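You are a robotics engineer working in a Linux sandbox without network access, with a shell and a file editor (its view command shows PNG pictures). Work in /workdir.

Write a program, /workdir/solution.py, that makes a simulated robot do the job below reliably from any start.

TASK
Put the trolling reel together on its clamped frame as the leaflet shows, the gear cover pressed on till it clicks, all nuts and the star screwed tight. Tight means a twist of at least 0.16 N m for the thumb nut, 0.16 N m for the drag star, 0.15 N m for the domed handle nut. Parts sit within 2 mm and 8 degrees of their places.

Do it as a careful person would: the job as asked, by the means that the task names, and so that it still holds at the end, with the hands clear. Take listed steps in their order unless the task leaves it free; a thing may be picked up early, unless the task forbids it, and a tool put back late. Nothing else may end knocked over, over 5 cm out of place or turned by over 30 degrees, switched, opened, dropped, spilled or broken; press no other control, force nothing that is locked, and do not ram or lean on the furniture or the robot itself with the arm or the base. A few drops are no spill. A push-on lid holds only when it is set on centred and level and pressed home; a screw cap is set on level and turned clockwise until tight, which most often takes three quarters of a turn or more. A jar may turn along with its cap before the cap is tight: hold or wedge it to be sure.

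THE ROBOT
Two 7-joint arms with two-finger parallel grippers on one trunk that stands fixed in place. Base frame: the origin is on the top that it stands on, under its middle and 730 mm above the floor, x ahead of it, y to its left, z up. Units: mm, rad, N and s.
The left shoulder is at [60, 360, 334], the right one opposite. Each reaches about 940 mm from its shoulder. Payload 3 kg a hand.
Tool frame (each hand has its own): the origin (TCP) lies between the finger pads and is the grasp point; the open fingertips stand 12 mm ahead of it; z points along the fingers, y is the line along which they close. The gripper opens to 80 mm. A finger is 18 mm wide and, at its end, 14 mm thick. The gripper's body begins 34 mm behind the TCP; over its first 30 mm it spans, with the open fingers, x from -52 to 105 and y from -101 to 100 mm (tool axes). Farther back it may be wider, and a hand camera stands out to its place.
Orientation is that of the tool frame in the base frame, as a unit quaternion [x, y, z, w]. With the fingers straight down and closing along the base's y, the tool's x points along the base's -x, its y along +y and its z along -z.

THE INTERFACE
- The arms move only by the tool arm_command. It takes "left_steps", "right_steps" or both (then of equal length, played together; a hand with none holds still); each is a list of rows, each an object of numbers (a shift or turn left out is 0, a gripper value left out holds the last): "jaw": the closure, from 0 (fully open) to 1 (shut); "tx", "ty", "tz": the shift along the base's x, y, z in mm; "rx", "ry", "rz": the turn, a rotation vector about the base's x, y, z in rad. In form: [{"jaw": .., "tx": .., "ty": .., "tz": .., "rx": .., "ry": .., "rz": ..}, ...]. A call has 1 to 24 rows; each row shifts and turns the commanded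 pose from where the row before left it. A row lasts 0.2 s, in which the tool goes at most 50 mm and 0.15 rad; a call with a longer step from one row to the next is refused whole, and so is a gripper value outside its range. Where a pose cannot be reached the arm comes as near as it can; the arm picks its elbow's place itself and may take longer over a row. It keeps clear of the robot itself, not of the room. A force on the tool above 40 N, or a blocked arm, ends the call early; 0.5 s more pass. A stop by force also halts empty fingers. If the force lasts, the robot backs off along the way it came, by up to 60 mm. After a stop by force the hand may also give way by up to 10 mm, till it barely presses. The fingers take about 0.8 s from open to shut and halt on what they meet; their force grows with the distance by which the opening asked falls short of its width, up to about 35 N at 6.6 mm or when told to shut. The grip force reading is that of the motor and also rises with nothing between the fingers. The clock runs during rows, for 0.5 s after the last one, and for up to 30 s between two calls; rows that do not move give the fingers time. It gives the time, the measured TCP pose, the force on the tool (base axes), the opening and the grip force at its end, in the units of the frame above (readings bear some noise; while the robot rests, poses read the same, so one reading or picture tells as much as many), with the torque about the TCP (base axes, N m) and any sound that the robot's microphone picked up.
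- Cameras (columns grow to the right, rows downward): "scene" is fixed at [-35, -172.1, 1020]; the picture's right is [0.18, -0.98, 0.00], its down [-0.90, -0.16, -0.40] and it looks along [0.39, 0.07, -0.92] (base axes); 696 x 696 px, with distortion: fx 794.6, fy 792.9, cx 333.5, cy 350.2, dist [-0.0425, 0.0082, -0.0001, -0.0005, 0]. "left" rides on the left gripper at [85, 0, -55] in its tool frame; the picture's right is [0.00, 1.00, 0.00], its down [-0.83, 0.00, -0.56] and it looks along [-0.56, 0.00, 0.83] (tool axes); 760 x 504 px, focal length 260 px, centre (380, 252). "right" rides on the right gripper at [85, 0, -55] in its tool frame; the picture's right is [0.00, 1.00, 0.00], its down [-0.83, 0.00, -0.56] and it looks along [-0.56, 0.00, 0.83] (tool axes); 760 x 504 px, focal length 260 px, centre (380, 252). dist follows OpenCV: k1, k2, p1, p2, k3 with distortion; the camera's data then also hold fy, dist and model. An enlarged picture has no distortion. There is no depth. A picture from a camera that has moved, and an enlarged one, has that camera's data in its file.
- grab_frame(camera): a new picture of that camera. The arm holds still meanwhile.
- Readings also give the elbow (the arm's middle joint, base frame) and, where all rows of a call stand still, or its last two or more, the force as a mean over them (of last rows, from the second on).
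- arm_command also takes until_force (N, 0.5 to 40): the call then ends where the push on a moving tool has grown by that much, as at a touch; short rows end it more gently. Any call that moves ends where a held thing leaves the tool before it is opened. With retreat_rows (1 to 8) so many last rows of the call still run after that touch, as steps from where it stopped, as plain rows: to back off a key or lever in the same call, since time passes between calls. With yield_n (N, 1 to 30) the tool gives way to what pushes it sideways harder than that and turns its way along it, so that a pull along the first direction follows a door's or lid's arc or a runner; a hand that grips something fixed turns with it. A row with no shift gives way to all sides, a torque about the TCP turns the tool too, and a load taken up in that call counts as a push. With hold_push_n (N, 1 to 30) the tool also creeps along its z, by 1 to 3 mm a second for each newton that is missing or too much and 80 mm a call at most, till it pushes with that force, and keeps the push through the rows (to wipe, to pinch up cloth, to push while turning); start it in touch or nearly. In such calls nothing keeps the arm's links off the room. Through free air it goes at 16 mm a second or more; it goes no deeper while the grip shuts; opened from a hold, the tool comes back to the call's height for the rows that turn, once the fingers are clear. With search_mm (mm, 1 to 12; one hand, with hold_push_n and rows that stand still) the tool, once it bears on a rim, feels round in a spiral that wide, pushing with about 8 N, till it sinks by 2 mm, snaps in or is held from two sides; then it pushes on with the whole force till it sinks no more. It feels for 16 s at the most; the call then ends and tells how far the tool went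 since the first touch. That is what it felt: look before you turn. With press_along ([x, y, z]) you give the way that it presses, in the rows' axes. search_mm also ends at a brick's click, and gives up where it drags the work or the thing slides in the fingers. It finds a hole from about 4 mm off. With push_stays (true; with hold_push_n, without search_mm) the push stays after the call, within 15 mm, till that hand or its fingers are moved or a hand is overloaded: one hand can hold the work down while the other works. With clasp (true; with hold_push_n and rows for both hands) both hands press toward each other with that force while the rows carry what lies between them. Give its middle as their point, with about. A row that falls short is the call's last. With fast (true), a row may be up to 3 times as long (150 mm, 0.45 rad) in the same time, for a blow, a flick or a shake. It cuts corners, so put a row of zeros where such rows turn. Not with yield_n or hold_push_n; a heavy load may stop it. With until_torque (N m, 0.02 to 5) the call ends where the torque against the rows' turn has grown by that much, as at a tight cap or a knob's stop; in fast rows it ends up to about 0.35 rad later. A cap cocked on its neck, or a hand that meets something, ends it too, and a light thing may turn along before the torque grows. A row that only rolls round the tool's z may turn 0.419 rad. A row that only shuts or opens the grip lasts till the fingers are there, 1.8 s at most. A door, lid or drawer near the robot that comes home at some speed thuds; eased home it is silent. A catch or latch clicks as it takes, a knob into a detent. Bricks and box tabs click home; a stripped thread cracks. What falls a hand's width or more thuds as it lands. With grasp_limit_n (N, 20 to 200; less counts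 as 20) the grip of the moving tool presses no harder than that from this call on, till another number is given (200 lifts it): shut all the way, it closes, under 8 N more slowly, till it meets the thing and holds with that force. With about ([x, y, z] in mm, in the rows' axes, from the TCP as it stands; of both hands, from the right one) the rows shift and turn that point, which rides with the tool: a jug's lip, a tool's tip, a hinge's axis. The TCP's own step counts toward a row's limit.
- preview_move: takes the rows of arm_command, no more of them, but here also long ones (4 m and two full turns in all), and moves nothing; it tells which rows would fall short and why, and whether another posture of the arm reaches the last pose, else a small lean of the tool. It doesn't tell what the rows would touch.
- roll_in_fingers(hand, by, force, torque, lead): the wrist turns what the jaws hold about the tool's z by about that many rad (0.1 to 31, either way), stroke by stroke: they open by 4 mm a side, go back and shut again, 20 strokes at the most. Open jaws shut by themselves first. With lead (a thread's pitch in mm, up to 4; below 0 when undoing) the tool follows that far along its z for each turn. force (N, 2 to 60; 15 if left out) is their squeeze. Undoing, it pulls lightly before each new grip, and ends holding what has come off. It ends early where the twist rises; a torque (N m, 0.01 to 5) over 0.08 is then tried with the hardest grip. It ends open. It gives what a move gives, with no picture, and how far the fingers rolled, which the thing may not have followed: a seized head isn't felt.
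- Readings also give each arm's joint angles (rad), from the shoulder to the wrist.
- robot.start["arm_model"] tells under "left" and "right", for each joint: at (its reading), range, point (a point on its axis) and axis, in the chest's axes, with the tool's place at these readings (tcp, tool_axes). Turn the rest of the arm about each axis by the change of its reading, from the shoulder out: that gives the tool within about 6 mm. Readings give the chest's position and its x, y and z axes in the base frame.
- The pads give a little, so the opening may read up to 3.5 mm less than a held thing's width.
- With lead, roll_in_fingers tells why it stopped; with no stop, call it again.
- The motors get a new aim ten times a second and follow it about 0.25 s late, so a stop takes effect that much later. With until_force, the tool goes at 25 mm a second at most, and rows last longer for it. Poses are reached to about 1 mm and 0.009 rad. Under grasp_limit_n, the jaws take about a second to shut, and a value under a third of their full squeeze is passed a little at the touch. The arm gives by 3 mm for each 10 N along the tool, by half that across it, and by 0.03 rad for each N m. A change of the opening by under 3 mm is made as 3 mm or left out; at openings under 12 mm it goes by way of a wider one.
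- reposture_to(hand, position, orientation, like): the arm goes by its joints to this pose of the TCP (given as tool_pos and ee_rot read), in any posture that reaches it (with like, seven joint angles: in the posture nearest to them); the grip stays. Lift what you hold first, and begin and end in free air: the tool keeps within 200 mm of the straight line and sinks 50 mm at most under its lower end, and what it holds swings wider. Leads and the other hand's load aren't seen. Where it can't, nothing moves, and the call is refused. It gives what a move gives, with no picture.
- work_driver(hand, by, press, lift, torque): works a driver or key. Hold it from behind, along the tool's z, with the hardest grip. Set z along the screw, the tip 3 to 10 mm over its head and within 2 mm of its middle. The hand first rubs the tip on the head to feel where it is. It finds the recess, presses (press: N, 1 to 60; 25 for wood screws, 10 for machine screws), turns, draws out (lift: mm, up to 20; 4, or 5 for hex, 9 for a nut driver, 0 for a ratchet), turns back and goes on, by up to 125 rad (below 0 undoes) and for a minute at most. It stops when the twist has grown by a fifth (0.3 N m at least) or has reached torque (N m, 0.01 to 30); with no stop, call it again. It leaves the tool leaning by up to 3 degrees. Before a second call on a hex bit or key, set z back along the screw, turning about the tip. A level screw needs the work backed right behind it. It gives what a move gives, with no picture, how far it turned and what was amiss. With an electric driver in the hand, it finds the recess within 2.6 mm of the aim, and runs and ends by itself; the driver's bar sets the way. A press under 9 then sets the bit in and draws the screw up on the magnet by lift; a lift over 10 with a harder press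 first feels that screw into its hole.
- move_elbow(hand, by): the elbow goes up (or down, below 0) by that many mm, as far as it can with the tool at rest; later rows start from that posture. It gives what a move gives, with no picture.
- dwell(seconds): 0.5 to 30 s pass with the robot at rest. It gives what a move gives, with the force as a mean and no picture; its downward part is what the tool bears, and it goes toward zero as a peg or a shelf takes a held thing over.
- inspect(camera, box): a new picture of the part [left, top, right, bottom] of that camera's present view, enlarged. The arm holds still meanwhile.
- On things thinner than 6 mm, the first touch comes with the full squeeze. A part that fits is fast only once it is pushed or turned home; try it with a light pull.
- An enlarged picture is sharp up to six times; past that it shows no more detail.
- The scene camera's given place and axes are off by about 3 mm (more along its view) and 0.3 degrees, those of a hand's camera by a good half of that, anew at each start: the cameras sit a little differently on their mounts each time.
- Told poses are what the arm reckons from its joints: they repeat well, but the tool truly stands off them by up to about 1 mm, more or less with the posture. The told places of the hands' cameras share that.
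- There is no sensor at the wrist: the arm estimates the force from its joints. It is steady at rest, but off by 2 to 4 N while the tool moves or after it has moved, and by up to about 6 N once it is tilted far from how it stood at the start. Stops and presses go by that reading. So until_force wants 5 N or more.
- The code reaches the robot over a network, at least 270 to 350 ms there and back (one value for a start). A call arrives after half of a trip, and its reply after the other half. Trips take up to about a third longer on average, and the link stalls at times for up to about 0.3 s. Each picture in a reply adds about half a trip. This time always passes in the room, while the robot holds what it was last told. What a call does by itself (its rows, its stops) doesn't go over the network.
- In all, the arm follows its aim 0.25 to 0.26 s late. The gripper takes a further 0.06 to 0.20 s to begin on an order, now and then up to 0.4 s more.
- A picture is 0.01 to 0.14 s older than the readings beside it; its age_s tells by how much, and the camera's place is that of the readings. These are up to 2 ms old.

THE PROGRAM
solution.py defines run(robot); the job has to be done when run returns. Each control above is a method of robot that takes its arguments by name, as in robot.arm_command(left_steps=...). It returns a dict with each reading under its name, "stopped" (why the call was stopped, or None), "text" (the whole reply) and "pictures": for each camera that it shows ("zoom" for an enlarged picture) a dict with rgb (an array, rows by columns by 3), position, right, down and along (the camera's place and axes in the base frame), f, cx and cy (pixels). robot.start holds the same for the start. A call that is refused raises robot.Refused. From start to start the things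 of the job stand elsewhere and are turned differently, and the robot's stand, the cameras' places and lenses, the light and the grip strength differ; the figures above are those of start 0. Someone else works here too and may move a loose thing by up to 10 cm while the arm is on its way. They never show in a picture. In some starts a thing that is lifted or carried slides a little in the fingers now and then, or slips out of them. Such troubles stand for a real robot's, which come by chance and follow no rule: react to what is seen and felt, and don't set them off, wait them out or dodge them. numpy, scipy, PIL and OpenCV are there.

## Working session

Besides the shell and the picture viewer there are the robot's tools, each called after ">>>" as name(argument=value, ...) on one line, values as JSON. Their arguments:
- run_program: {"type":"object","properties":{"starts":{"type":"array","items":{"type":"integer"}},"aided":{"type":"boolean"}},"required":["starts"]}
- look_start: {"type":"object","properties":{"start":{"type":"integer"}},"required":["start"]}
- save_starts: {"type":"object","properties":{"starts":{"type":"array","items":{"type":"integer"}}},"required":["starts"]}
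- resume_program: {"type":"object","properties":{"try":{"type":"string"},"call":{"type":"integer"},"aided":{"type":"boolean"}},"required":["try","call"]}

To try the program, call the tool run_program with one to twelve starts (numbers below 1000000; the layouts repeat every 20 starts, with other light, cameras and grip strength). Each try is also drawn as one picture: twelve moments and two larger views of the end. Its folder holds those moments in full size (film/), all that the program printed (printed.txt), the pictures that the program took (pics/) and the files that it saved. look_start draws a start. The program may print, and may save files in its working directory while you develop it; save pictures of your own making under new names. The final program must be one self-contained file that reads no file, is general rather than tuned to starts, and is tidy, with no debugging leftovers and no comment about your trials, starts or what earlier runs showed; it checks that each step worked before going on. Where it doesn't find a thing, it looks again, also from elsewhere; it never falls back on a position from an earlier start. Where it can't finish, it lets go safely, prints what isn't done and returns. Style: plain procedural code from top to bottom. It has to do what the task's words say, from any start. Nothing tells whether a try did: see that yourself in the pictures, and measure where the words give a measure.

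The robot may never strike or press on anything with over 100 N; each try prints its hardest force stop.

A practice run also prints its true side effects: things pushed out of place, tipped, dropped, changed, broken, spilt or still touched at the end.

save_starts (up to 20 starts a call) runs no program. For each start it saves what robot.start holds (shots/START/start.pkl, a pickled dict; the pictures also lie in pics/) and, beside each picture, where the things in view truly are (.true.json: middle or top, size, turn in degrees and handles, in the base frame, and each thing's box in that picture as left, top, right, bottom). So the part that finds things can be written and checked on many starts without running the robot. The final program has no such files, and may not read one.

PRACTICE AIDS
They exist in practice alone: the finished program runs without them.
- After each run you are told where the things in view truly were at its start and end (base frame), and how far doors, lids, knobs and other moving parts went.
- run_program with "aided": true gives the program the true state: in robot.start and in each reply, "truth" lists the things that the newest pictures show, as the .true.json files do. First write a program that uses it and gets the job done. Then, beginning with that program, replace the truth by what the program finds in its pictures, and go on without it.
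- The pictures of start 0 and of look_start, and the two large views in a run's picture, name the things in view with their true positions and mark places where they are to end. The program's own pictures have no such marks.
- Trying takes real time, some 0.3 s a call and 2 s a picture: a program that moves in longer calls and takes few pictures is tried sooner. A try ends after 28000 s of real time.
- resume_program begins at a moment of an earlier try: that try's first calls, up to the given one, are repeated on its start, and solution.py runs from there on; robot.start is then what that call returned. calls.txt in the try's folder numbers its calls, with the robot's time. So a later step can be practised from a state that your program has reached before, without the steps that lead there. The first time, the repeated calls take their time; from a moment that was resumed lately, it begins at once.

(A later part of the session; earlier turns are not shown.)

>>> run_program(starts=[82,84,87,92,93,94,95,97,98,99,86,90], aided=true)

```text
start 82: the program ran to its end; ended at 2139 s after 968 calls; force stops 0; side effects: none; picture: runs/031_start82/film.png
truly, at the start (base frame, mm): reel pillar middle [415.0, 100.0, 36.0], turned -90.0 degrees; reel pillar middle [415.0, 165.0, 36.0], turned -90.0 degrees; reel foot middle [213.0, 118.0, 36.0], turned 167.0 degrees; wound reel spool middle [450.0, -330.0, 56.0], turned -90.0 degrees; reel head plate middle [448.0, -185.0, 43.0], turned -90.0 degrees; small pinion middle [456.0, 24.0, 7.0], turned -166.0 degrees; main gear middle [330.0, -347.0, 19.0], turned -90.0 degrees; black drag washer middle [350.0, 100.0, 19.0], turned -90.0 degrees; steel washer middle [283.0, 106.0, 9.0], turned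 -86.0 degrees; white spacer sleeve middle [248.0, -313.0, 16.0], turned -50.0 degrees; reel handle middle [281.0, -203.0, 17.0], turned -97.0 degrees; thumb nut middle [454.0, -45.0, 7.0], turned -173.0 degrees; thumb nut middle [179.0, -107.0, 7.0], turned 119.0 degrees; thumb nut middle [493.0, -89.0, 7.0], turned 25.0 degrees; gear cover middle [334.0, -171.0, 20.0], turned -88.0 degrees; drag star middle [330.0, -260.0, 19.0], turned -90.0 degrees
truly, at the end (base frame, mm): reel pillar middle [349.0, 25.0, 58.0], turned -51.0 degrees; reel pillar middle [349.0, -75.0, 58.0], turned -50.0 degrees; reel foot middle [284.0, -25.0, 58.0], turned -90.0 degrees; wound reel spool middle [340.0, -25.0, 67.0], turned -60.0 degrees; reel head plate middle [340.0, -25.0, 121.0], turned -90.0 degrees; small pinion middle [340.0, -24.0, 101.0], turned 151.0 degrees; white spacer sleeve middle [371.0, -25.0, 119.0], turned -59.0 degrees; reel handle middle [370.0, -25.0, 156.0], turned -92.0 degrees; thumb nut middle [349.0, 25.0, 101.0], turned -163.0 degrees; thumb nut middle [349.0, -75.0, 101.0], turned 89.0 degrees; thumb nut middle [289.0, -25.0, 101.0], turned 72.0 degrees; gear cover middle [362.0, -25.0, 106.0], turned -90.0 degrees; drag star middle [370.0, -25.0, 133.0], turned -103.0 degrees; domed handle nut middle [370.0, -25.0, 155.0], turned -175.0 degrees; wire brush middle [370.0, -620.0, 170.0], turned -88.0 degrees
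The reel is put together.

start 84: the program ran to its end; ended at 2826 s after 1283 calls; force stops 0; side effects: none; picture: runs/031_start84/film.png
truly, at the start (base frame, mm): reel pillar middle [415.0, 100.0, 36.0], turned -90.0 degrees; reel pillar middle [415.0, 165.0, 36.0], turned -90.0 degrees; reel foot middle [496.0, 223.0, 28.0], turned 19.0 degrees; wound reel spool middle [450.0, -330.0, 56.0], turned -90.0 degrees; reel head plate middle [449.0, -187.0, 43.0], turned -88.0 degrees; small pinion middle [472.0, 74.0, 15.0], turned -116.0 degrees; main gear middle [330.0, -347.0, 19.0], turned -90.0 degrees; black drag washer middle [350.0, 100.0, 19.0], turned -90.0 degrees; steel washer middle [244.0, 103.0, 9.0], turned -90.0 degrees; white spacer sleeve middle [343.0, -202.0, 16.0], turned 174.0 degrees; reel handle middle [230.0, 4.0, 15.0], turned 86.0 degrees; thumb nut middle [240.0, -107.0, 7.0], turned -99.0 degrees; thumb nut middle [288.0, 161.0, 15.0], turned 179.0 degrees; thumb nut middle [110.0, -37.0, 7.0], turned -87.0 degrees; gear cover middle [325.0, -142.0, 20.0], turned 77.0 degrees; drag star middle [330.0, -260.0, 19.0], turned -90.0 degrees
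truly, at the end (base frame, mm): reel pillar middle [348.0, -75.0, 58.0], turned -128.0 degrees; reel pillar middle [348.0, 25.0, 58.0], turned -131.0 degrees; reel foot middle [284.0, -25.0, 58.0], turned -90.0 degrees; wound reel spool middle [341.0, -25.0, 67.0], turned -60.0 degrees; reel head plate middle [341.0, -25.0, 121.0], turned -90.0 degrees; small pinion middle [340.0, -25.0, 101.0], turned -125.0 degrees; black drag washer middle [371.0, -25.0, 107.0], turned -146.0 degrees; white spacer sleeve middle [370.0, -25.0, 119.0], turned 164.0 degrees; reel handle middle [370.0, -25.0, 156.0], turned -91.0 degrees; thumb nut middle [349.0, 25.0, 101.0], turned -105.0 degrees; thumb nut middle [349.0, -75.0, 101.0], turned 19.0 degrees; thumb nut middle [289.0, -25.0, 101.0], turned -88.0 degrees; gear cover middle [363.0, -25.0, 106.0], turned -95.0 degrees; drag star middle [371.0, -25.0, 133.0], turned -47.0 degrees; domed handle nut middle [371.0, -25.0, 155.0], turned 168.0 degrees; wire brush middle [370.0, -620.0, 170.0], turned -88.0 degrees
Setback: the foot did not come with the hand.
Setback: the foot is not where it was seen.
Setback: the thumb nut is not in the hand as it should be.
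Setback: the hand was stopped: stopped in row 5 (right hand): the held thing left the tool; the commanded pose is now the measured one.
Setback: the hand was stopped: stopped in row 3 (left hand): the held thing left the tool; the commanded pose is now the measured one.
Setback: the hand cannot reach its goal.
Setback: the domed nut has moved.
Setback: the domed nut is not where it was seen.
The reel is put together.

start 87: the program ran to its end; ended at 2337 s after 1074 calls; force stops 1, the hardest at 45 N; side effects: none; picture: runs/031_start87/film.png
truly, at the start (base frame, mm): reel pillar middle [415.0, 100.0, 36.0], turned -90.0 degrees; reel pillar middle [415.0, 165.0, 36.0], turned -90.0 degrees; reel foot middle [207.0, -10.0, 28.0], turned 140.0 degrees; wound reel spool middle [450.0, -330.0, 56.0], turned -90.0 degrees; reel head plate middle [444.0, -181.0, 43.0], turned -87.0 degrees; small pinion middle [194.0, 200.0, 7.0], turned 133.0 degrees; main gear middle [330.0, -347.0, 19.0], turned -90.0 degrees; black drag washer middle [350.0, 100.0, 19.0], turned -90.0 degrees; steel washer middle [248.0, 141.0, 9.0], turned -56.0 degrees; white spacer sleeve middle [99.0, -194.0, 8.0], turned 36.0 degrees; reel handle middle [162.0, -115.0, 15.0], turned 115.0 degrees; thumb nut middle [145.0, 144.0, 7.0], turned -38.0 degrees; thumb nut middle [77.0, 171.0, 7.0], turned -178.0 degrees; thumb nut middle [137.0, 30.0, 7.0], turned -106.0 degrees; gear cover middle [309.0, -134.0, 20.0], turned -133.0 degrees; drag star middle [330.0, -260.0, 19.0], turned -90.0 degrees
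truly, at the end (base frame, mm): reel pillar middle [349.0, 26.0, 58.0], turned -100.0 degrees; reel pillar middle [348.0, -75.0, 58.0], turned -65.0 degrees; reel foot middle [284.0, -25.0, 58.0], turned -90.0 degrees; wound reel spool middle [340.0, -25.0, 67.0], turned -14.0 degrees; reel head plate middle [340.0, -25.0, 121.0], turned -90.0 degrees; white spacer sleeve middle [370.0, -24.0, 119.0], turned 125.0 degrees; reel handle middle [369.0, -24.0, 156.0], turned 90.0 degrees; thumb nut middle [289.0, -25.0, 101.0], turned -63.0 degrees; thumb nut middle [349.0, 25.0, 101.0], turned -54.0 degrees; thumb nut middle [349.0, -75.0, 101.0], turned 94.0 degrees; gear cover middle [362.0, -25.0, 106.0], turned -90.0 degrees; drag star middle [370.0, -25.0, 133.0], turned -20.0 degrees; domed handle nut middle [370.0, -25.0, 155.0], turned 26.0 degrees; wire brush middle [370.0, -620.0, 170.0], turned -88.0 degrees
Setback: the pillar is not where it was seen.
Setback: the hand cannot reach its goal.
Setback: the steel washer has moved.
Setback: the steel washer is not where it was seen.
The reel is put together.

start 92: the program ran to its end; ended at 2366 s after 1030 calls; force stops 0; side effects: none; picture: runs/031_start92/film.png
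truly, at the start (base frame, mm): reel pillar middle [415.0, 100.0, 36.0], turned -90.0 degrees; reel pillar middle [415.0, 165.0, 36.0], turned -90.0 degrees; reel foot middle [447.0, 228.0, 28.0], turned -47.0 degrees; wound reel spool middle [427.0, -355.0, 54.0], turned -142.0 degrees; reel head plate middle [447.0, -205.0, 43.0], turned -93.0 degrees; small pinion middle [483.0, -39.0, 7.0], turned 130.0 degrees; main gear middle [330.0, -347.0, 19.0], turned -90.0 degrees; black drag washer middle [350.0, 100.0, 19.0], turned -90.0 degrees; steel washer middle [287.0, 133.0, 9.0], turned -114.0 degrees; white spacer sleeve middle [344.0, -148.0, 16.0], turned -1.0 degrees; reel handle middle [153.0, -106.0, 15.0], turned 76.0 degrees; thumb nut middle [371.0, 228.0, 7.0], turned -100.0 degrees; thumb nut middle [562.0, 178.0, 7.0], turned -44.0 degrees; thumb nut middle [101.0, 137.0, 7.0], turned 10.0 degrees; gear cover middle [54.0, -169.0, 12.0], turned -143.0 degrees; drag star middle [330.0, -260.0, 19.0], turned -90.0 degrees
truly, at the end (base frame, mm): reel foot middle [284.0, -25.0, 58.0], turned -90.0 degrees; reel head plate middle [340.0, -25.0, 121.0], turned -90.0 degrees; small pinion middle [340.0, -25.0, 101.0], turned 139.0 degrees; white spacer sleeve middle [370.0, -25.0, 119.0], turned 47.0 degrees; reel handle middle [370.0, -25.0, 156.0], turned 89.0 degrees; thumb nut middle [349.0, -75.0, 101.0], turned 48.0 degrees; thumb nut middle [289.0, -25.0, 101.0], turned -90.0 degrees; thumb nut middle [349.0, 25.0, 101.0], turned 141.0 degrees; gear cover middle [362.0, -25.0, 106.0], turned -89.0 degrees; drag star middle [370.0, -25.0, 133.0], turned -79.0 degrees; domed handle nut middle [370.0, -25.0, 155.0], turned 17.0 degrees; wire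 brush middle [370.0, -620.0, 170.0], turned -88.0 degrees
Setback: the thumb nut is not where it was seen.
The reel is put together.

start 93: the program ran to its end; ended at 2294 s after 846 calls; force stops 0; side effects: none; picture: runs/031_start93/film.png
truly, at the start (base frame, mm): reel pillar middle [415.0, -100.0, 36.0], turned -90.0 degrees; reel pillar middle [415.0, -35.0, 36.0], turned -90.0 degrees; reel foot middle [140.0, -42.0, 28.0], turned 137.0 degrees; wound reel spool middle [223.0, -393.0, 54.0], turned 77.0 degrees; reel head plate middle [445.0, -393.0, 43.0], turned -90.0 degrees; small pinion middle [200.0, -283.0, 7.0], turned 0.0 degrees; main gear middle [330.0, -547.0, 19.0], turned -90.0 degrees; black drag washer middle [350.0, -100.0, 19.0], turned -90.0 degrees; steel washer middle [268.0, -88.0, 9.0], turned -70.0 degrees; white spacer sleeve middle [413.0, -549.0, 16.0], turned 1.0 degrees; reel handle middle [187.0, -483.0, 22.0], turned -173.0 degrees; thumb nut middle [483.0, -162.0, 7.0], turned 142.0 degrees; thumb nut middle [558.0, 0.0, 7.0], turned 49.0 degrees; thumb nut middle [502.0, 26.0, 7.0], turned 117.0 degrees; gear cover middle [334.0, -350.0, 20.0], turned -14.0 degrees; drag star middle [330.0, -460.0, 19.0], turned -90.0 degrees
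truly, at the end (base frame, mm): reel pillar middle [349.0, -276.0, 58.0], turned -110.0 degrees; reel pillar middle [348.0, -175.0, 58.0], turned -113.0 degrees; reel foot middle [284.0, -225.0, 58.0], turned -90.0 degrees; wound reel spool middle [340.0, -225.0, 67.0], turned 66.0 degrees; reel head plate middle [340.0, -225.0, 121.0], turned -90.0 degrees; small pinion middle [200.0, -283.0, 7.0], turned 0.0 degrees; main gear middle [370.0, -225.0, 101.0], turned -104.0 degrees; black drag washer middle [350.0, -100.0, 19.0], turned -90.0 degrees; steel washer middle [268.0, -88.0, 9.0], turned -70.0 degrees; white spacer sleeve middle [413.0, -549.0, 16.0], turned 1.0 degrees; thumb nut middle [349.0, -275.0, 101.0], turned 104.0 degrees; thumb nut middle [349.0, -175.0, 101.0], turned -127.0 degrees; thumb nut middle [289.0, -225.0, 101.0], turned 89.0 degrees; gear cover middle [334.0, -350.0, 20.0], turned -14.0 degrees; drag star middle [330.0, -460.0, 19.0], turned -90.0 degrees; domed handle nut middle [160.0, -170.0, 9.0], turned 111.0 degrees
Setback: the hand cannot reach its goal.
Setback: the fingers met something on their way down to the thumb nut.
Setback: the hand cannot reach its goal.
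Setback: the hand cannot reach its goal.
Setback: the hand cannot reach its goal.
Setback: the hand cannot reach its goal.
Setback: the hand cannot reach its goal.
Setback: the hand cannot reach its goal.
Setback: the hand cannot reach its goal.
Setback: the hand cannot reach its goal.
Setback: the hand cannot reach its goal.
Setback: the hand cannot reach its goal.
Setback: the hand cannot reach its goal.
Setback: the hand cannot reach its goal.
Setback: the hand cannot reach its goal.
Setback: the hand cannot reach its goal.
Setback: the hand cannot reach its goal.
Setback: the hand cannot reach its goal.
Not done: pinion, black washer, steel washer, sleeve, cover, star, handle, domed nut

start 94: the program ran to its end; ended at 2306 s after 1025 calls; force stops 0; side effects: none; picture: runs/031_start94/film.png
truly, at the start (base frame, mm): reel pillar middle [415.0, 100.0, 36.0], turned -90.0 degrees; reel pillar middle [415.0, 165.0, 36.0], turned -90.0 degrees; reel foot middle [258.0, 141.0, 36.0], turned 32.0 degrees; wound reel spool middle [450.0, -330.0, 56.0], turned -90.0 degrees; reel head plate middle [448.0, -208.0, 43.0], turned -87.0 degrees; small pinion middle [371.0, 249.0, 7.0], turned -39.0 degrees; main gear middle [330.0, -347.0, 19.0], turned -90.0 degrees; black drag washer middle [350.0, 100.0, 19.0], turned -90.0 degrees; steel washer middle [326.0, 174.0, 9.0], turned -88.0 degrees; white spacer sleeve middle [118.0, -217.0, 8.0], turned 79.0 degrees; reel handle middle [153.0, -83.0, 15.0], turned 154.0 degrees; thumb nut middle [191.0, 36.0, 7.0], turned 165.0 degrees; thumb nut middle [472.0, 50.0, 7.0], turned 23.0 degrees; thumb nut middle [275.0, -224.0, 15.0], turned 101.0 degrees; gear cover middle [312.0, -147.0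, 20.0], turned 96.0 degrees; drag star middle [330.0, -260.0, 19.0], turned -90.0 degrees
truly, at the end (base frame, mm): reel foot middle [284.0, -25.0, 58.0], turned -90.0 degrees; wound reel spool middle [340.0, -25.0, 67.0], turned -30.0 degrees; reel head plate middle [340.0, -25.0, 121.0], turned -90.0 degrees; white spacer sleeve middle [370.0, -24.0, 119.0], turned 103.0 degrees; reel handle middle [370.0, -25.0, 156.0], turned -92.0 degrees; thumb nut middle [289.0, -25.0, 101.0], turned 163.0 degrees; thumb nut middle [349.0, 25.0, 101.0], turned 35.0 degrees; thumb nut middle [349.0, -75.0, 101.0], turned 129.0 degrees; gear cover middle [362.0, -25.0, 106.0], turned -89.0 degrees; drag star middle [370.0, -25.0, 133.0], turned -101.0 degrees; domed handle nut middle [370.0, -25.0, 155.0], turned 105.0 degrees; wire brush middle [370.0, -620.0, 170.0], turned -88.0 degrees
Setback: the hand cannot reach its goal.
Setback: the hand cannot reach its goal.
Setback: the domed nut is not where it was seen.
The reel is put together.

start 95: the program ran to its end; ended at 2162 s after 962 calls; force stops 2, the hardest at 40 N; side effects: none; picture: runs/031_start95/film.png
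truly, at the start (base frame, mm): reel pillar middle [415.0, 100.0, 36.0], turned -90.0 degrees; reel pillar middle [415.0, 165.0, 36.0], turned -90.0 degrees; reel foot middle [236.0, -105.0, 28.0], turned -6.0 degrees; wound reel spool middle [450.0, -330.0, 56.0], turned -90.0 degrees; reel head plate middle [445.0, -193.0, 43.0], turned -90.0 degrees; small pinion middle [226.0, 246.0, 7.0], turned 20.0 degrees; main gear middle [330.0, -347.0, 19.0], turned -90.0 degrees; black drag washer middle [350.0, 100.0, 19.0], turned -90.0 degrees; steel washer middle [276.0, 159.0, 9.0], turned -76.0 degrees; white spacer sleeve middle [242.0, -331.0, 16.0], turned 79.0 degrees; reel handle middle [311.0, -198.0, 23.0], turned -177.0 degrees; thumb nut middle [260.0, -151.0, 15.0], turned 166.0 degrees; thumb nut middle [274.0, 75.0, 15.0], turned 47.0 degrees; thumb nut middle [98.0, 38.0, 7.0], turned 137.0 degrees; gear cover middle [176.0, -8.0, 12.0], turned 114.0 degrees; drag star middle [330.0, -260.0, 19.0], turned -90.0 degrees
truly, at the end (base frame, mm): reel foot middle [284.0, -25.0, 58.0], turned -90.0 degrees; wound reel spool middle [340.0, -26.0, 67.0], turned 0.0 degrees; reel head plate middle [340.0, -25.0, 121.0], turned -90.0 degrees; white spacer sleeve middle [370.0, -25.0, 119.0], turned 83.0 degrees; reel handle middle [370.0, -25.0, 156.0], turned 89.0 degrees; thumb nut middle [349.0, 25.0, 101.0], turned 121.0 degrees; thumb nut middle [289.0, -25.0, 101.0], turned 3.0 degrees; thumb nut middle [349.0, -75.0, 101.0], turned 81.0 degrees; gear cover middle [362.0, -25.0, 106.0], turned -90.0 degrees; drag star middle [370.0, -25.0, 133.0], turned -67.0 degrees; domed handle nut middle [370.0, -25.0, 155.0], turned 45.0 degrees; wire brush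 middle [370.0, -620.0, 170.0], turned -88.0 degrees
The reel is put together.

start 97: the program ran to its end; ended at 2883 s after 1258 calls; force stops 0; side effects: none; picture: runs/031_start97/film.png
truly, at the start (base frame, mm): reel pillar middle [415.0, 100.0, 36.0], turned -90.0 degrees; reel pillar middle [415.0, 165.0, 36.0], turned -90.0 degrees; reel foot middle [406.0, 233.0, 28.0], turned 8.0 degrees; wound reel spool middle [459.0, -45.0, 45.0], turned -178.0 degrees; reel head plate middle [440.0, -224.0, 43.0], turned -93.0 degrees; small pinion middle [599.0, 161.0, 7.0], turned 152.0 degrees; main gear middle [330.0, -347.0, 19.0], turned -90.0 degrees; black drag washer middle [350.0, 100.0, 19.0], turned -90.0 degrees; steel washer middle [350.0, 165.0, 18.0], turned -90.0 degrees; white spacer sleeve middle [264.0, -293.0, 16.0], turned -179.0 degrees; reel handle middle [178.0, 63.0, 15.0], turned -26.0 degrees; thumb nut middle [514.0, 236.0, 7.0], turned 13.0 degrees; thumb nut middle [165.0, -51.0, 7.0], turned 107.0 degrees; thumb nut middle [305.0, -180.0, 15.0], turned -15.0 degrees; gear cover middle [71.0, -202.0, 12.0], turned 90.0 degrees; drag star middle [330.0, -260.0, 19.0], turned -90.0 degrees
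truly, at the end (base frame, mm): reel pillar middle [349.0, 25.0, 58.0], turned -53.0 degrees; reel pillar middle [350.0, -75.0, 58.0], turned -66.0 degrees; reel foot middle [284.0, -24.0, 58.0], turned -90.0 degrees; wound reel spool middle [340.0, -25.0, 67.0], turned -165.0 degrees; reel head plate middle [340.0, -25.0, 121.0], turned -90.0 degrees; small pinion middle [341.0, -25.0, 101.0], turned -138.0 degrees; white spacer sleeve middle [370.0, -25.0, 119.0], turned -107.0 degrees; reel handle middle [370.0, -25.0, 156.0], turned 89.0 degrees; thumb nut middle [349.0, 25.0, 101.0], turned 42.0 degrees; thumb nut middle [349.0, -75.0, 101.0], turned 10.0 degrees; thumb nut middle [289.0, -25.0, 101.0], turned 2.0 degrees; gear cover middle [362.0, -25.0, 106.0], turned -89.0 degrees; drag star middle [370.0, -25.0, 133.0], turned -95.0 degrees; domed handle nut middle [370.0, -25.0, 155.0], turned 80.0 degrees; wire brush middle [370.0, -620.0, 170.0], turned -88.0 degrees
Setback: the thumb nut is not where it was seen.
Setback: the main gear is not in the hand as it should be.
Setback: the hand was stopped: stopped in row 4 (left hand): the arm was blocked; the commanded pose is now the measured one.
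Setback: the main gear did not come with the hand.
Setback: the main gear is not where it was seen.
Setback: the hand was stopped: stopped in row 2 (left hand): the held thing left the tool; the commanded pose is now the measured one.
Setback: the main gear is not where it was seen.
The reel is put together.

start 98: the program ran to its end; ended at 2645 s after 1196 calls; force stops 1, the hardest at 40 N; side effects: reel gear on the floor; picture: runs/031_start98/film.png
truly, at the start (base frame, mm): reel pillar middle [415.0, 100.0, 36.0], turned -90.0 degrees; reel pillar middle [415.0, 165.0, 36.0], turned -90.0 degrees; reel foot middle [382.0, 252.0, 28.0], turned -11.0 degrees; wound reel spool middle [419.0, -317.0, 54.0], turned -89.0 degrees; reel head plate middle [437.0, -191.0, 43.0], turned -90.0 degrees; main gear middle [330.0, -347.0, 19.0], turned -90.0 degrees; black drag washer middle [350.0, 100.0, 19.0], turned -90.0 degrees; steel washer middle [289.0, 136.0, 9.0], turned -118.0 degrees; white spacer sleeve middle [202.0, -197.0, 16.0], turned -29.0 degrees; reel handle middle [220.0, -107.0, 23.0], turned -57.0 degrees; thumb nut middle [205.0, -4.0, 7.0], turned 32.0 degrees; thumb nut middle [153.0, 186.0, 7.0], turned 175.0 degrees; thumb nut middle [479.0, 21.0, 7.0], turned -129.0 degrees; gear cover middle [467.0, -50.0, 12.0], turned -84.0 degrees; drag star middle [330.0, -260.0, 19.0], turned -90.0 degrees; domed handle nut middle [380.0, -393.0, 13.0], turned 177.0 degrees
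truly, at the end (base frame, mm): 
Setback: the hand was stopped: stopped in row 4 (right hand): the held thing left the tool; the commanded pose is now the measured one.
Setback: the hand was stopped: stopped in row 3 (left hand): the held thing left the tool; the commanded pose is now the measured one.
Setback: the hand was stopped: stopped in row 3 (left hand): the held thing left the tool; the commanded pose is now the measured one.
Setback: the main gear is not where it was seen.
Setback: the main gear is not where it was seen.
Setback: the main gear did not come with the hand.
Setback: the fingers met something on their way down to the main gear.
Setback: the main gear is not where it was seen.
Setback: the main gear did not come with the hand.
Setback: the main gear did not come with the hand.
Setback: the main gear is not where it was seen.
Setback: the main gear is not where it was seen.
Setback: the main gear did not come with the hand.
Setback: the main gear did not come with the hand.
Setback: the main gear did not come with the hand.
Setback: the main gear did not come with the hand.
Setback: the main gear did not come with the hand.
Not done: main gear, pinion, black washer, steel washer, sleeve, cover, star, handle, domed nut

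start 99: the program ran to its end; ended at 2199 s after 966 calls; force stops 0; side effects: none; picture: runs/031_start99/film.png
truly, at the start (base frame, mm): reel pillar middle [415.0, 100.0, 36.0], turned -90.0 degrees; reel pillar middle [415.0, 165.0, 36.0], turned -90.0 degrees; reel foot middle [445.0, 193.0, 36.0], turned -92.0 degrees; wound reel spool middle [237.0, -114.0, 51.0], turned 173.0 degrees; reel head plate middle [451.0, -186.0, 43.0], turned -91.0 degrees; small pinion middle [42.0, 106.0, 7.0], turned -151.0 degrees; main gear middle [330.0, -347.0, 19.0], turned -90.0 degrees; black drag washer middle [350.0, 100.0, 19.0], turned -90.0 degrees; steel washer middle [326.0, 170.0, 9.0], turned -100.0 degrees; white spacer sleeve middle [176.0, -288.0, 7.0], turned -87.0 degrees; reel handle middle [137.0, -193.0, 15.0], turned 48.0 degrees; thumb nut middle [258.0, 125.0, 15.0], turned 9.0 degrees; thumb nut middle [469.0, 121.0, 15.0], turned 159.0 degrees; thumb nut middle [172.0, 56.0, 7.0], turned -124.0 degrees; gear cover middle [121.0, -55.0, 12.0], turned 37.0 degrees; drag star middle [330.0, -260.0, 19.0], turned -90.0 degrees
truly, at the end (base frame, mm): reel pillar middle [349.0, 25.0, 58.0], turned -113.0 degrees; reel pillar middle [348.0, -75.0, 58.0], turned -78.0 degrees; reel foot middle [284.0, -25.0, 58.0], turned -90.0 degrees; reel head plate middle [340.0, -25.0, 121.0], turned -90.0 degrees; main gear middle [371.0, -25.0, 101.0], turned -107.0 degrees; black drag washer middle [371.0, -25.0, 107.0], turned 120.0 degrees; reel handle middle [371.0, -25.0, 156.0], turned 89.0 degrees; thumb nut middle [289.0, -25.0, 101.0], turned -22.0 degrees; thumb nut middle [349.0, -75.0, 101.0], turned -174.0 degrees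; thumb nut middle [349.0, 25.0, 101.0], turned -31.0 degrees; gear cover middle [362.0, -25.0, 106.0], turned -90.0 degrees; drag star middle [370.0, -25.0, 133.0], turned -7.0 degrees; domed handle nut middle [370.0, -25.0, 155.0], turned 156.0 degrees; wire brush middle [370.0, -620.0, 170.0], turned -88.0 degrees
The reel is put together.

start 86: the program ran to its end; ended at 523 s after 248 calls; force stops 0; side effects: none; picture: runs/031_start86/film.png
truly, at the start (base frame, mm): reel pillar middle [415.0, -300.0, 36.0], turned -90.0 degrees; reel pillar middle [415.0, -235.0, 36.0], turned -90.0 degrees; reel foot middle [196.0, -369.0, 28.0], turned -169.0 degrees; wound reel spool middle [450.0, -730.0, 56.0], turned -90.0 degrees; reel head plate middle [444.0, -564.0, 43.0], turned -87.0 degrees; small pinion middle [233.0, -492.0, 7.0], turned 178.0 degrees; main gear middle [330.0, -747.0, 19.0], turned -90.0 degrees; black drag washer middle [350.0, -300.0, 19.0], turned -90.0 degrees; steel washer middle [262.0, -238.0, 9.0], turned -96.0 degrees; white spacer sleeve middle [149.0, -638.0, 8.0], turned -161.0 degrees; reel handle middle [232.0, -769.0, 23.0], turned 134.0 degrees; thumb nut middle [238.0, -299.0, 15.0], turned -28.0 degrees; thumb nut middle [459.0, -259.0, 15.0], turned -43.0 degrees; thumb nut middle [496.0, -166.0, 7.0], turned -173.0 degrees; gear cover middle [107.0, -528.0, 12.0], turned 82.0 degrees; drag star middle [330.0, -660.0, 19.0], turned -90.0 degrees
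truly, at the end (base frame, mm): reel pillar middle [415.0, -300.0, 36.0], turned -90.0 degrees; reel pillar middle [415.0, -235.0, 36.0], turned -90.0 degrees; reel foot middle [196.0, -369.0, 28.0], turned -169.0 degrees; wound reel spool middle [450.0, -730.0, 56.0], turned -90.0 degrees; reel head plate middle [444.0, -564.0, 43.0], turned -87.0 degrees; small pinion middle [233.0, -492.0, 7.0], turned 178.0 degrees; main gear middle [330.0, -747.0, 19.0], turned -90.0 degrees; black drag washer middle [350.0, -300.0, 19.0], turned -90.0 degrees; steel washer middle [262.0, -238.0, 9.0], turned -96.0 degrees; white spacer sleeve middle [149.0, -638.0, 8.0], turned -161.0 degrees; reel handle middle [232.0, -769.0, 23.0], turned 134.0 degrees; thumb nut middle [238.0, -299.0, 15.0], turned -28.0 degrees; thumb nut middle [459.0, -259.0, 15.0], turned -43.0 degrees; thumb nut middle [496.0, -166.0, 7.0], turned -173.0 degrees; gear cover middle [107.0, -528.0, 12.0], turned 82.0 degrees; drag star middle [330.0, -660.0, 19.0], turned -90.0 degrees
Setback: the hand found no place to go to.
Setback: the hand found no place to go to.
Setback: the hand found no place to go to.
Setback: the hand found no place to go to.
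Setback: the hand found no place to go to.
Setback: the hand found no place to go to.
Setback: the hand found no place to go to.
Setback: the hand found no place to go to.
Setback: the hand found no place to go to.
Setback: the hand found no place to go to.
Setback: the hand found no place to go to.
Setback: the hand found no place to go to.
Setback: the hand found no place to go to.
Setback: the hand found no place to go to.
Setback: the hand found no place to go to.
Setback: the hand found no place to go to.
Not done: foot, pillar, pillar, spool, head plate, thumb nut, thumb nut, thumb nut, main gear, pinion, black washer, steel washer, sleeve, cover, star, handle, domed nut

start 90: the program ran to its end; ended at 518 s after 246 calls; force stops 0; side effects: none; picture: runs/031_start90/film.png
truly, at the start (base frame, mm): reel pillar middle [415.0, -300.0, 36.0], turned -90.0 degrees; reel pillar middle [415.0, -235.0, 36.0], turned -90.0 degrees; reel foot middle [480.0, -459.0, 28.0], turned 79.0 degrees; wound reel spool middle [450.0, -730.0, 56.0], turned -90.0 degrees; reel head plate middle [449.0, -595.0, 43.0], turned -91.0 degrees; small pinion middle [266.0, -211.0, 15.0], turned -151.0 degrees; main gear middle [330.0, -747.0, 19.0], turned -90.0 degrees; black drag washer middle [350.0, -300.0, 19.0], turned -90.0 degrees; steel washer middle [287.0, -260.0, 9.0], turned -118.0 degrees; white spacer sleeve middle [269.0, -692.0, 16.0], turned -157.0 degrees; reel handle middle [282.0, -600.0, 17.0], turned 82.0 degrees; thumb nut middle [129.0, -482.0, 7.0], turned 142.0 degrees; thumb nut middle [131.0, -195.0, 7.0], turned -70.0 degrees; thumb nut middle [176.0, -448.0, 7.0], turned -106.0 degrees; gear cover middle [98.0, -645.0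, 12.0], turned 140.0 degrees; drag star middle [330.0, -659.0, 19.0], turned -90.0 degrees
truly, at the end (base frame, mm): reel pillar middle [415.0, -300.0, 36.0], turned -90.0 degrees; reel pillar middle [415.0, -235.0, 36.0], turned -90.0 degrees; reel foot middle [480.0, -459.0, 28.0], turned 79.0 degrees; wound reel spool middle [450.0, -730.0, 56.0], turned -90.0 degrees; reel head plate middle [449.0, -595.0, 43.0], turned -91.0 degrees; small pinion middle [266.0, -211.0, 15.0], turned -151.0 degrees; main gear middle [330.0, -747.0, 19.0], turned -90.0 degrees; black drag washer middle [350.0, -300.0, 19.0], turned -90.0 degrees; steel washer middle [287.0, -260.0, 9.0], turned -118.0 degrees; white spacer sleeve middle [269.0, -692.0, 16.0], turned -157.0 degrees; reel handle middle [282.0, -600.0, 17.0], turned 82.0 degrees; thumb nut middle [129.0, -482.0, 7.0], turned 142.0 degrees; thumb nut middle [131.0, -195.0, 7.0], turned -70.0 degrees; thumb nut middle [176.0, -448.0, 7.0], turned -106.0 degrees; gear cover middle [98.0, -645.0, 12.0], turned 140.0 degrees; drag star middle [330.0, -659.0, 19.0], turned -90.0 degrees
Setback: the hand found no place to go to.
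Setback: the hand found no place to go to.
Setback: the hand found no place to go to.
Setback: the hand found no place to go to.
Setback: the hand found no place to go to.
Setback: the hand found no place to go to.
Setback: the hand found no place to go to.
Setback: the hand found no place to go to.
Setback: the hand found no place to go to.
Setback: the hand found no place to go to.
Setback: the hand found no place to go to.
Setback: the hand found no place to go to.
Setback: the hand found no place to go to.
Setback: the hand found no place to go to.
Setback: the hand found no place to go to.
Setback: the hand found no place to go to.
Not done: foot, pillar, pillar, spool, head plate, thumb nut, thumb nut, thumb nut, main gear, pinion, black washer, steel washer, sleeve, cover, star, handle, domed nut
```

```bash
cd /workdir; cat dev/L.sh dev/M.sh; head -c 5000 runs/031_start86/log.txt | cut -c1-260
```

```text
#!/bin/bash
# L.sh RUN [from] [to] : log without motion lines; previews are counted
awk -v a=${2:-0} -v b=${3:-99999} '$1>=a && $1<=b' /workdir/runs/$1/log.txt | grep -v '^[0-9]*    \.' | awk '/PREVIEW/{n++;next}{if(n){printf "(%d prev) ",n;n=0};print}' | sed -e 's/   */ /g' -e 's/\[ /[/g' -e 's/ cpu[0-9.]*$//' -e "s/{'[^}]*}//" | cut -c1-${W:-200}
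#!/bin/bash
awk -v a=${2:-0} -v b=${3:-99999} '$1>=a && $1<=b' /workdir/runs/$1/log.txt | sed -e 's/   */ /g' -e 's/\[ /[/g' | cut -c1-${W:-220}
6    . l arm  [305.8 732.2 410. ] y65.5 t0.2 F [-1.1  0.1  1.1] Tz0.05 w 80.1 q3 -0.64 q7 0.39 
9    . l arm  [ 94.  758.3 399.3] y85.1 t0.3 F [-1.6 -0.5 -1.6] Tz0.01 w 80.1 q3 -0.74 q7 0.42 
11    . l mov  [ 94.8 758.4 399.5] y85.1 t0.3 F [-1.8 -0.4  1.2] Tz0.07 w 80.1 q3 -0.30 q7 0.14 left OOR: row 1
13    . r arm  [  68.8 -779.3  339.8] y-0.0 t0.0 F [-1.4 -0.2 -1.3] Tz-0.17 w 80.1 q3 -0.03 q7 -1.54 
17    . r arm  [  95.1 -758.7  400. ] y-85.1 t0.2 F [-0.5 -0.1 -0.6] Tz0.02 w 80.1 q3 0.23 q7 -0.10 
21    . r arm  [ 340.4 -423.5  422.3] y-90.0 t15.2 F [ 0.3 -1.6 -0.2] Tz-0.01 w 80.1 q3 0.57 q7 0.63 
23    . r mov  [ 340.3 -424.4  422.6] y-89.8 t15.3 F [ 0.3 -1.1  0.1] Tz-0.09 w 80.1 q3 0.08 q7 1.09 right OOR: row 1
27    . r arm  [ 351.5 -120.   423. ] y-60.0 t15.0 F [ 0.   0.3 -0.1] Tz-0.07 w 80.1 q3 0.53 q7 1.24 
27 find_frame [ 340.1 -427.9    0. ] y0.1 t0.0[0.48, 0.27, 0.22, 0.23, 0.17] cpu4.4
37    . r arm  [ 310.9 -820.6  393.8] y-96.3 t5.0 F [0.2 1.2 0.7] Tz0.02 w 80.1 q3 -0.25 q7 0.57 
41    . r arm  [-191.4 -905.8  349.9] y-115.2 t0.2 F [-0.2  1.1  0.6] Tz-0.02 w 80.1 q3 -0.64 q7 -0.07 
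41 SETBACK get_ready get_ready/calibrate/travel_to_best : the hand found no place to go to
43    . l arm  [ 94.5 758.3 424.9] y85.1 t0.2 F [-1.1 -1.4 -0.1] Tz-0.03 w 80.1 q3 -0.30 q7 0.14 
43 recover lost[] cpu0.0
44    . l arm  [ 95.3 758.1 400. ] y85.1 t0.1 F [-0.6 -1.5 -0.9] Tz0.07 w 80.1 q3 -0.30 q7 0.14 
47    . r arm  [-194.7 -903.6  350.1] y-115.2 t0.2 F [1.2 0.6 0.4] Tz-0.09 w 80.1 q3 -0.64 q7 -0.08 
53    . r arm  [ 358.3 -448.6  385.5] y-61.9 t14.5 F [ 0.1 -2.7  1.7] Tz-0.20 w 80.1 q3 0.17 q7 0.56 
54    . r arm  [ 353.1 -424.   383.1] y-59.7 t15.0 F [ 1.  -1.5  1.6] Tz-0.08 w 80.1 q3 0.19 q7 0.57 
58    . r arm  [ 353.6 -122.9  383. ] y-60.0 t14.9 F [1.1 0.6 0.2] Tz-0.08 w 80.1 q3 0.67 q7 1.13 
60    . r mov  [ 353.8 -123.9  383. ] y-59.9 t15.1 F [ 0.5  0.3 -0.1] Tz-0.04 w 80.1 q3 0.12 q7 1.45 right OOR: row 1
60 find_frame [ 340.2 -428.1    0. ] y0.1 t0.0[0.47, 0.26, 0.21, 0.24, 0.2] cpu3.0
70    . r arm  [ 309.5 -819.1  379.4] y-95.7 t5.5 F [-0.7  0.3  1.2] Tz-0.09 w 80.1 q3 -0.76 q7 0.61 
73    . r arm  [-192.6 -903.1  349.7] y-114.9 t0.5 F [1.6 0.8 1.4] Tz-0.04 w 80.1 q3 -1.16 q7 -0.22 
73 SETBACK get_ready get_ready/calibrate/travel_to_best : the hand found no place to go to
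75    . l arm  [ 94.9 757.8 424.3] y85.1 t0.1 F [-0.9 -0.9 -1. ] Tz0.02 w 80.1 q3 -0.30 q7 0.14 
75 recover lost[] cpu0.0
76    . l arm  [ 95.4 758.9 400.5] y85.1 t0.3 F [-0.4 -1.7  2.1] Tz0.07 w 80.1 q3 -0.31 q7 0.14 
79    . r arm  [-194.1 -904.6  350.6] y-114.9 t0.4 F [0.8 1.  0.3] Tz-0.07 w 80.1 q3 -1.16 q7 -0.22 
86    . r arm  [ 368.  -469.5  333.2] y-12.7 t26.5 F [-0.3  0.  -0.1] Tz-0.10 w 80.1 q3 -0.34 q7 0.04 
87    . r arm  [ 348.8 -400.2  328. ] y-0.0 t30.0 F [-0.1 -1.2  1.7] Tz-0.18 w 80.1 q3 -0.26 q7 0.01 
92    . r arm  [ 350.6 -100.8  328.7] y-0.0 t30.1 F [0.5 0.1 1. ] Tz-0.09 w 80.1 q3 0.11 q7 0.49 
92 find_frame [ 341.6 -427.2   -0. ] y-0.2 t0.0[0.45, 0.22, 0.2, 0.16, 0.23] cpu3.0
101    . r arm  [ 316.3 -819.2  339.4] y-75.2 t10.5 F [0.6 0.4 0.8] Tz-0.11 w 80.1 q3 -0.71 q7 0.16 
105    . r arm  [-192.4 -903.7  349.6] y-115.0 t0.3 F [0.  1.8 1.1] Tz-0.08 w 80.1 q3 -1.12 q7 -0.20 
105 SETBACK get_ready get_ready/calibrate/travel_to_best : the hand found no place to go to
107    . l arm  [ 95.3 758.9 425.4] y85.1 t0.1 F [-0.9 -1.1 -0.3] Tz-0.02 w 80.1 q3 -0.28 q7 0.13 
107 recover lost[] cpu0.0
108    . l arm  [ 94.7 758.  399.3] y84.8 t0.2 F [ 0.4  0.3 -0.1] Tz0.08 w 80.1 q3 -0.29 q7 0.13 
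111    . r arm  [-194.5 -903.8  350.5] y-115.0 t0.3 F [0.5 1.8 0.9] Tz-0.02 w 80.1 q3 -1.12 q7 -0.20 
118    . r arm  [ 380.6 -472.4  423.2] y-12.5 t13.5 F [ 0.5 -0.7  1.4] Tz0.00 w 80.1 q3 -0.23 q7 0.02 
119    . r arm  [ 363.3 -399.5  421.9] y0.3 t15.1 F [ 0.8 -1.6  0.3] Tz-0.07 w 80.1 q3 -0.13 q7 -0.03 
124    . r arm  [ 365.7 -100.7  423.3] y-0.1 t15.1 F [-0.6 -0.4  0.8] Tz-0.16 w 80.1 q3 0.29 q7 0.51 
124 find_frame [ 341.4 -427.1    0. ] y0.1 t0.0[0.45, 0.28, 0.24, 0.27, 0.18] cpu4.1
134    . r arm  [ 318.4 -825.6  384.4] y-75.2 t5.2 F [0.7 0.8 1. ] Tz-0.08 w 80.1 q3 -0.56 q7 0.23 
139    . r arm  [-193.4 -904.3  350.9] y-114.7 t0.1 F [2.1 0.9 0.3] Tz0.00 w 80.1 q3 -0.99 q7 -0.15 
139 SETBACK get_ready get_ready/calibrate/travel_to_best : the hand found no place to go to
140    . l arm  [ 95.  758.4 424.5] y84.7 t0.3 F [-2.  -1.2  0.8] Tz0.00 w 80.1 q3 -0.29 q7 0.13 
140 recover lost[] cpu0.0
142    . l arm  [ 94.9 758.5 400.3] y84.8 t0.2 F [-0.3 -2.3  0.7] Tz0.17 w 80.1 q3 -0.30 q7 0.14 
144    . r arm  [-193.7 -904.1  350. ] y-115.4 t0.5 F [2.  0.2 1.1] Tz-0.01 w 80.1 q3 -0.99 q7 -0.15 
151    . r arm  [ 358.4 -449.   385.6] y-62.2 t14.5 F [ 0.2 -1.2  1.7] Tz-0.07 w 80.1 q3 -0.10 q7 0.72 
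152    . r arm  [ 353.3 -423.3  383.2] y-59.4 t14.9 F [ 0.1 -1.7 -0.1] Tz-0.09 w 80.1 q3 -0.07 q7 0.73 
156    . r arm  [ 353.7 -123.4  382.8] y-60.4 t14.9 F [ 0.3  0.6 -0.6] Tz-0.06 w 80.1 q3 0.42 q7 1.29 
156 find_frame [ 341.2 -428
```

```bash
cd /workdir; grep -n -E "STEP|SETBACK" runs/031_start93/log.txt | cut -c1-200 | tail -32; grep -A14 "STEP 9" runs/031_start93/log.txt | cut -c1-300
```

```text
43:158 == STEP 0 foot call 83
77:271 == STEP 1 pillar call 122
108:344 == STEP 2 pillar call 157
136:409 == STEP 3 spool call 189
177:527 SETBACK clear_the_way clear_the_way/fetch/take/take/travel/travel/route/passable_share : the hand cannot reach its goal
180:545 == STEP 4 head plate call 236
212:655 == STEP 5 thumb nut call 273
300:884 == STEP 6 thumb nut call 370
393:1122 == STEP 7 thumb nut call 472
413:1183 SETBACK do_step do_step/bring/<genexpr>/fetch/take/take : the fingers met something on their way down to the thumb nut
512:1451 == STEP 8 main gear call 602
551:1558 == STEP 9 pinion call 646
565:1597 SETBACK do_step tep/bring/<genexpr>/fetch/take/take/travel/travel/route/passable_share : the hand cannot reach its goal
578:1643 SETBACK do_step tep/bring/<genexpr>/fetch/take/take/travel/travel/route/passable_share : the hand cannot reach its goal
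591:1691 SETBACK do_step tep/bring/<genexpr>/fetch/take/take/travel/travel/route/passable_share : the hand cannot reach its goal
604:1740 SETBACK do_step tep/bring/<genexpr>/fetch/take/take/travel/travel/route/passable_share : the hand cannot reach its goal
617:1786 SETBACK do_step tep/bring/<genexpr>/fetch/take/take/travel/travel/route/passable_share : the hand cannot reach its goal
630:1832 SETBACK do_step tep/bring/<genexpr>/fetch/take/take/travel/travel/route/passable_share : the hand cannot reach its goal
643:1879 SETBACK do_step tep/bring/<genexpr>/fetch/take/take/travel/travel/route/passable_share : the hand cannot reach its goal
656:1924 SETBACK do_step tep/bring/<genexpr>/fetch/take/take/travel/travel/route/passable_share : the hand cannot reach its goal
669:1968 SETBACK do_step tep/bring/<genexpr>/fetch/take/take/travel/travel/route/passable_share : the hand cannot reach its goal
682:2018 SETBACK do_step tep/bring/<genexpr>/fetch/take/take/travel/travel/route/passable_share : the hand cannot reach its goal
695:2063 SETBACK do_step tep/bring/<genexpr>/fetch/take/take/travel/travel/route/passable_share : the hand cannot reach its goal
708:2107 SETBACK do_step tep/bring/<genexpr>/fetch/take/take/travel/travel/route/passable_share : the hand cannot reach its goal
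721:2148 SETBACK do_step tep/bring/<genexpr>/fetch/take/take/travel/travel/route/passable_share : the hand cannot reach its goal
734:2186 SETBACK do_step tep/bring/<genexpr>/fetch/take/take/travel/travel/route/passable_share : the hand cannot reach its goal
747:2225 SETBACK do_step tep/bring/<genexpr>/fetch/take/take/travel/travel/route/passable_share : the hand cannot reach its goal
760:2268 SETBACK do_step tep/bring/<genexpr>/fetch/take/take/travel/travel/route/passable_share : the hand cannot reach its goal
1558 == STEP 9 pinion call 646
1558 plan_for pinion left yaw345 pitch20 open30 cost20.2 spotNone cpu1.2
1564    . r arm  [ 422.7 -319.8  182.5] y-60.0 t44.9 F [ 1.3  0.8 -0.3] Tz0.16 w 79.8 q3 0.10 q7 0.50 
1571    . r arm  [  11.3 -920.5  310.5] y-104.7 t8.1 F [ 0.2 -1.2  0.1] Tz-0.18 w 79.8 q3 -0.70 q7 0.01 
1572    . r arm  [-192.8 -903.3  350.5] y-115.0 t0.3 F [0.6 0.5 0.8] Tz0.03 w 79.8 q3 -0.80 q7 -0.10 
1580    . l arm  [613.  295.6 297.9] y52.0 t0.3 F [1.5 0.1 0.7] Tz0.04 w 80.0 q3 0.14 q7 1.03 
1584    . l arm  [ 302.  -226.7  181.8] y29.9 t0.2 F [1.6 0.5 0.6] Tz-0.08 w 80.0 q3 0.46 q7 1.88 
1585    . l arm  [ 263.2 -248.4   81.3] y30.1 t0.3 F [ 0.4 -0.6  1.4] Tz0.00 w 80.0 q3 0.34 q7 1.97 
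1591    . l arm  [ 377.9 -185.8  340.2] y30.0 t0.3 F [ 1.2 -0.1  1.1] Tz-0.02 w 80.0 q3 0.33 q7 1.62 
1595    . l arm  [ 234.3 -214.   340.3] y-90.3 t15.0 F [ 2.8 -0.1  1.4] Tz-0.13 w 80.0 q3 0.58 q7 -0.37 
1597    . l arm  [ 198.7 -242.6   92.6] y-90.1 t15.0 F [2.8 0.2 1.9] Tz-0.19 w 80.0 q3 0.35 q7 0.01 
1597 examine pinion [ 199.4 -284.9    0.3] y8.0 t0.0 up1.0 {'pinion': 0.99, 'thumb nut': 0.46, 'sleeve': 0.68, 'domed nut': 0.41} o34  cpu8.8
1597 plan_for pinion left yaw345 pitch20 open30 cost24.3 spotNone cpu6.8
1597   PREVIEW l [ 201.7 -285.2   41.1] y-7.0 t20.0 left hand would fall short: row 15 (row 15: the arm would meet the robot's body; short by 19.0 mm and 0.0 rad; no clear posture reaches the last pose from here; it does with the tool turned by [-0.244
1597 SETBACK do_step tep/bring/<genexpr>/fetch/take/take/travel/travel/route/passable_share : the hand cannot reach its goal
```

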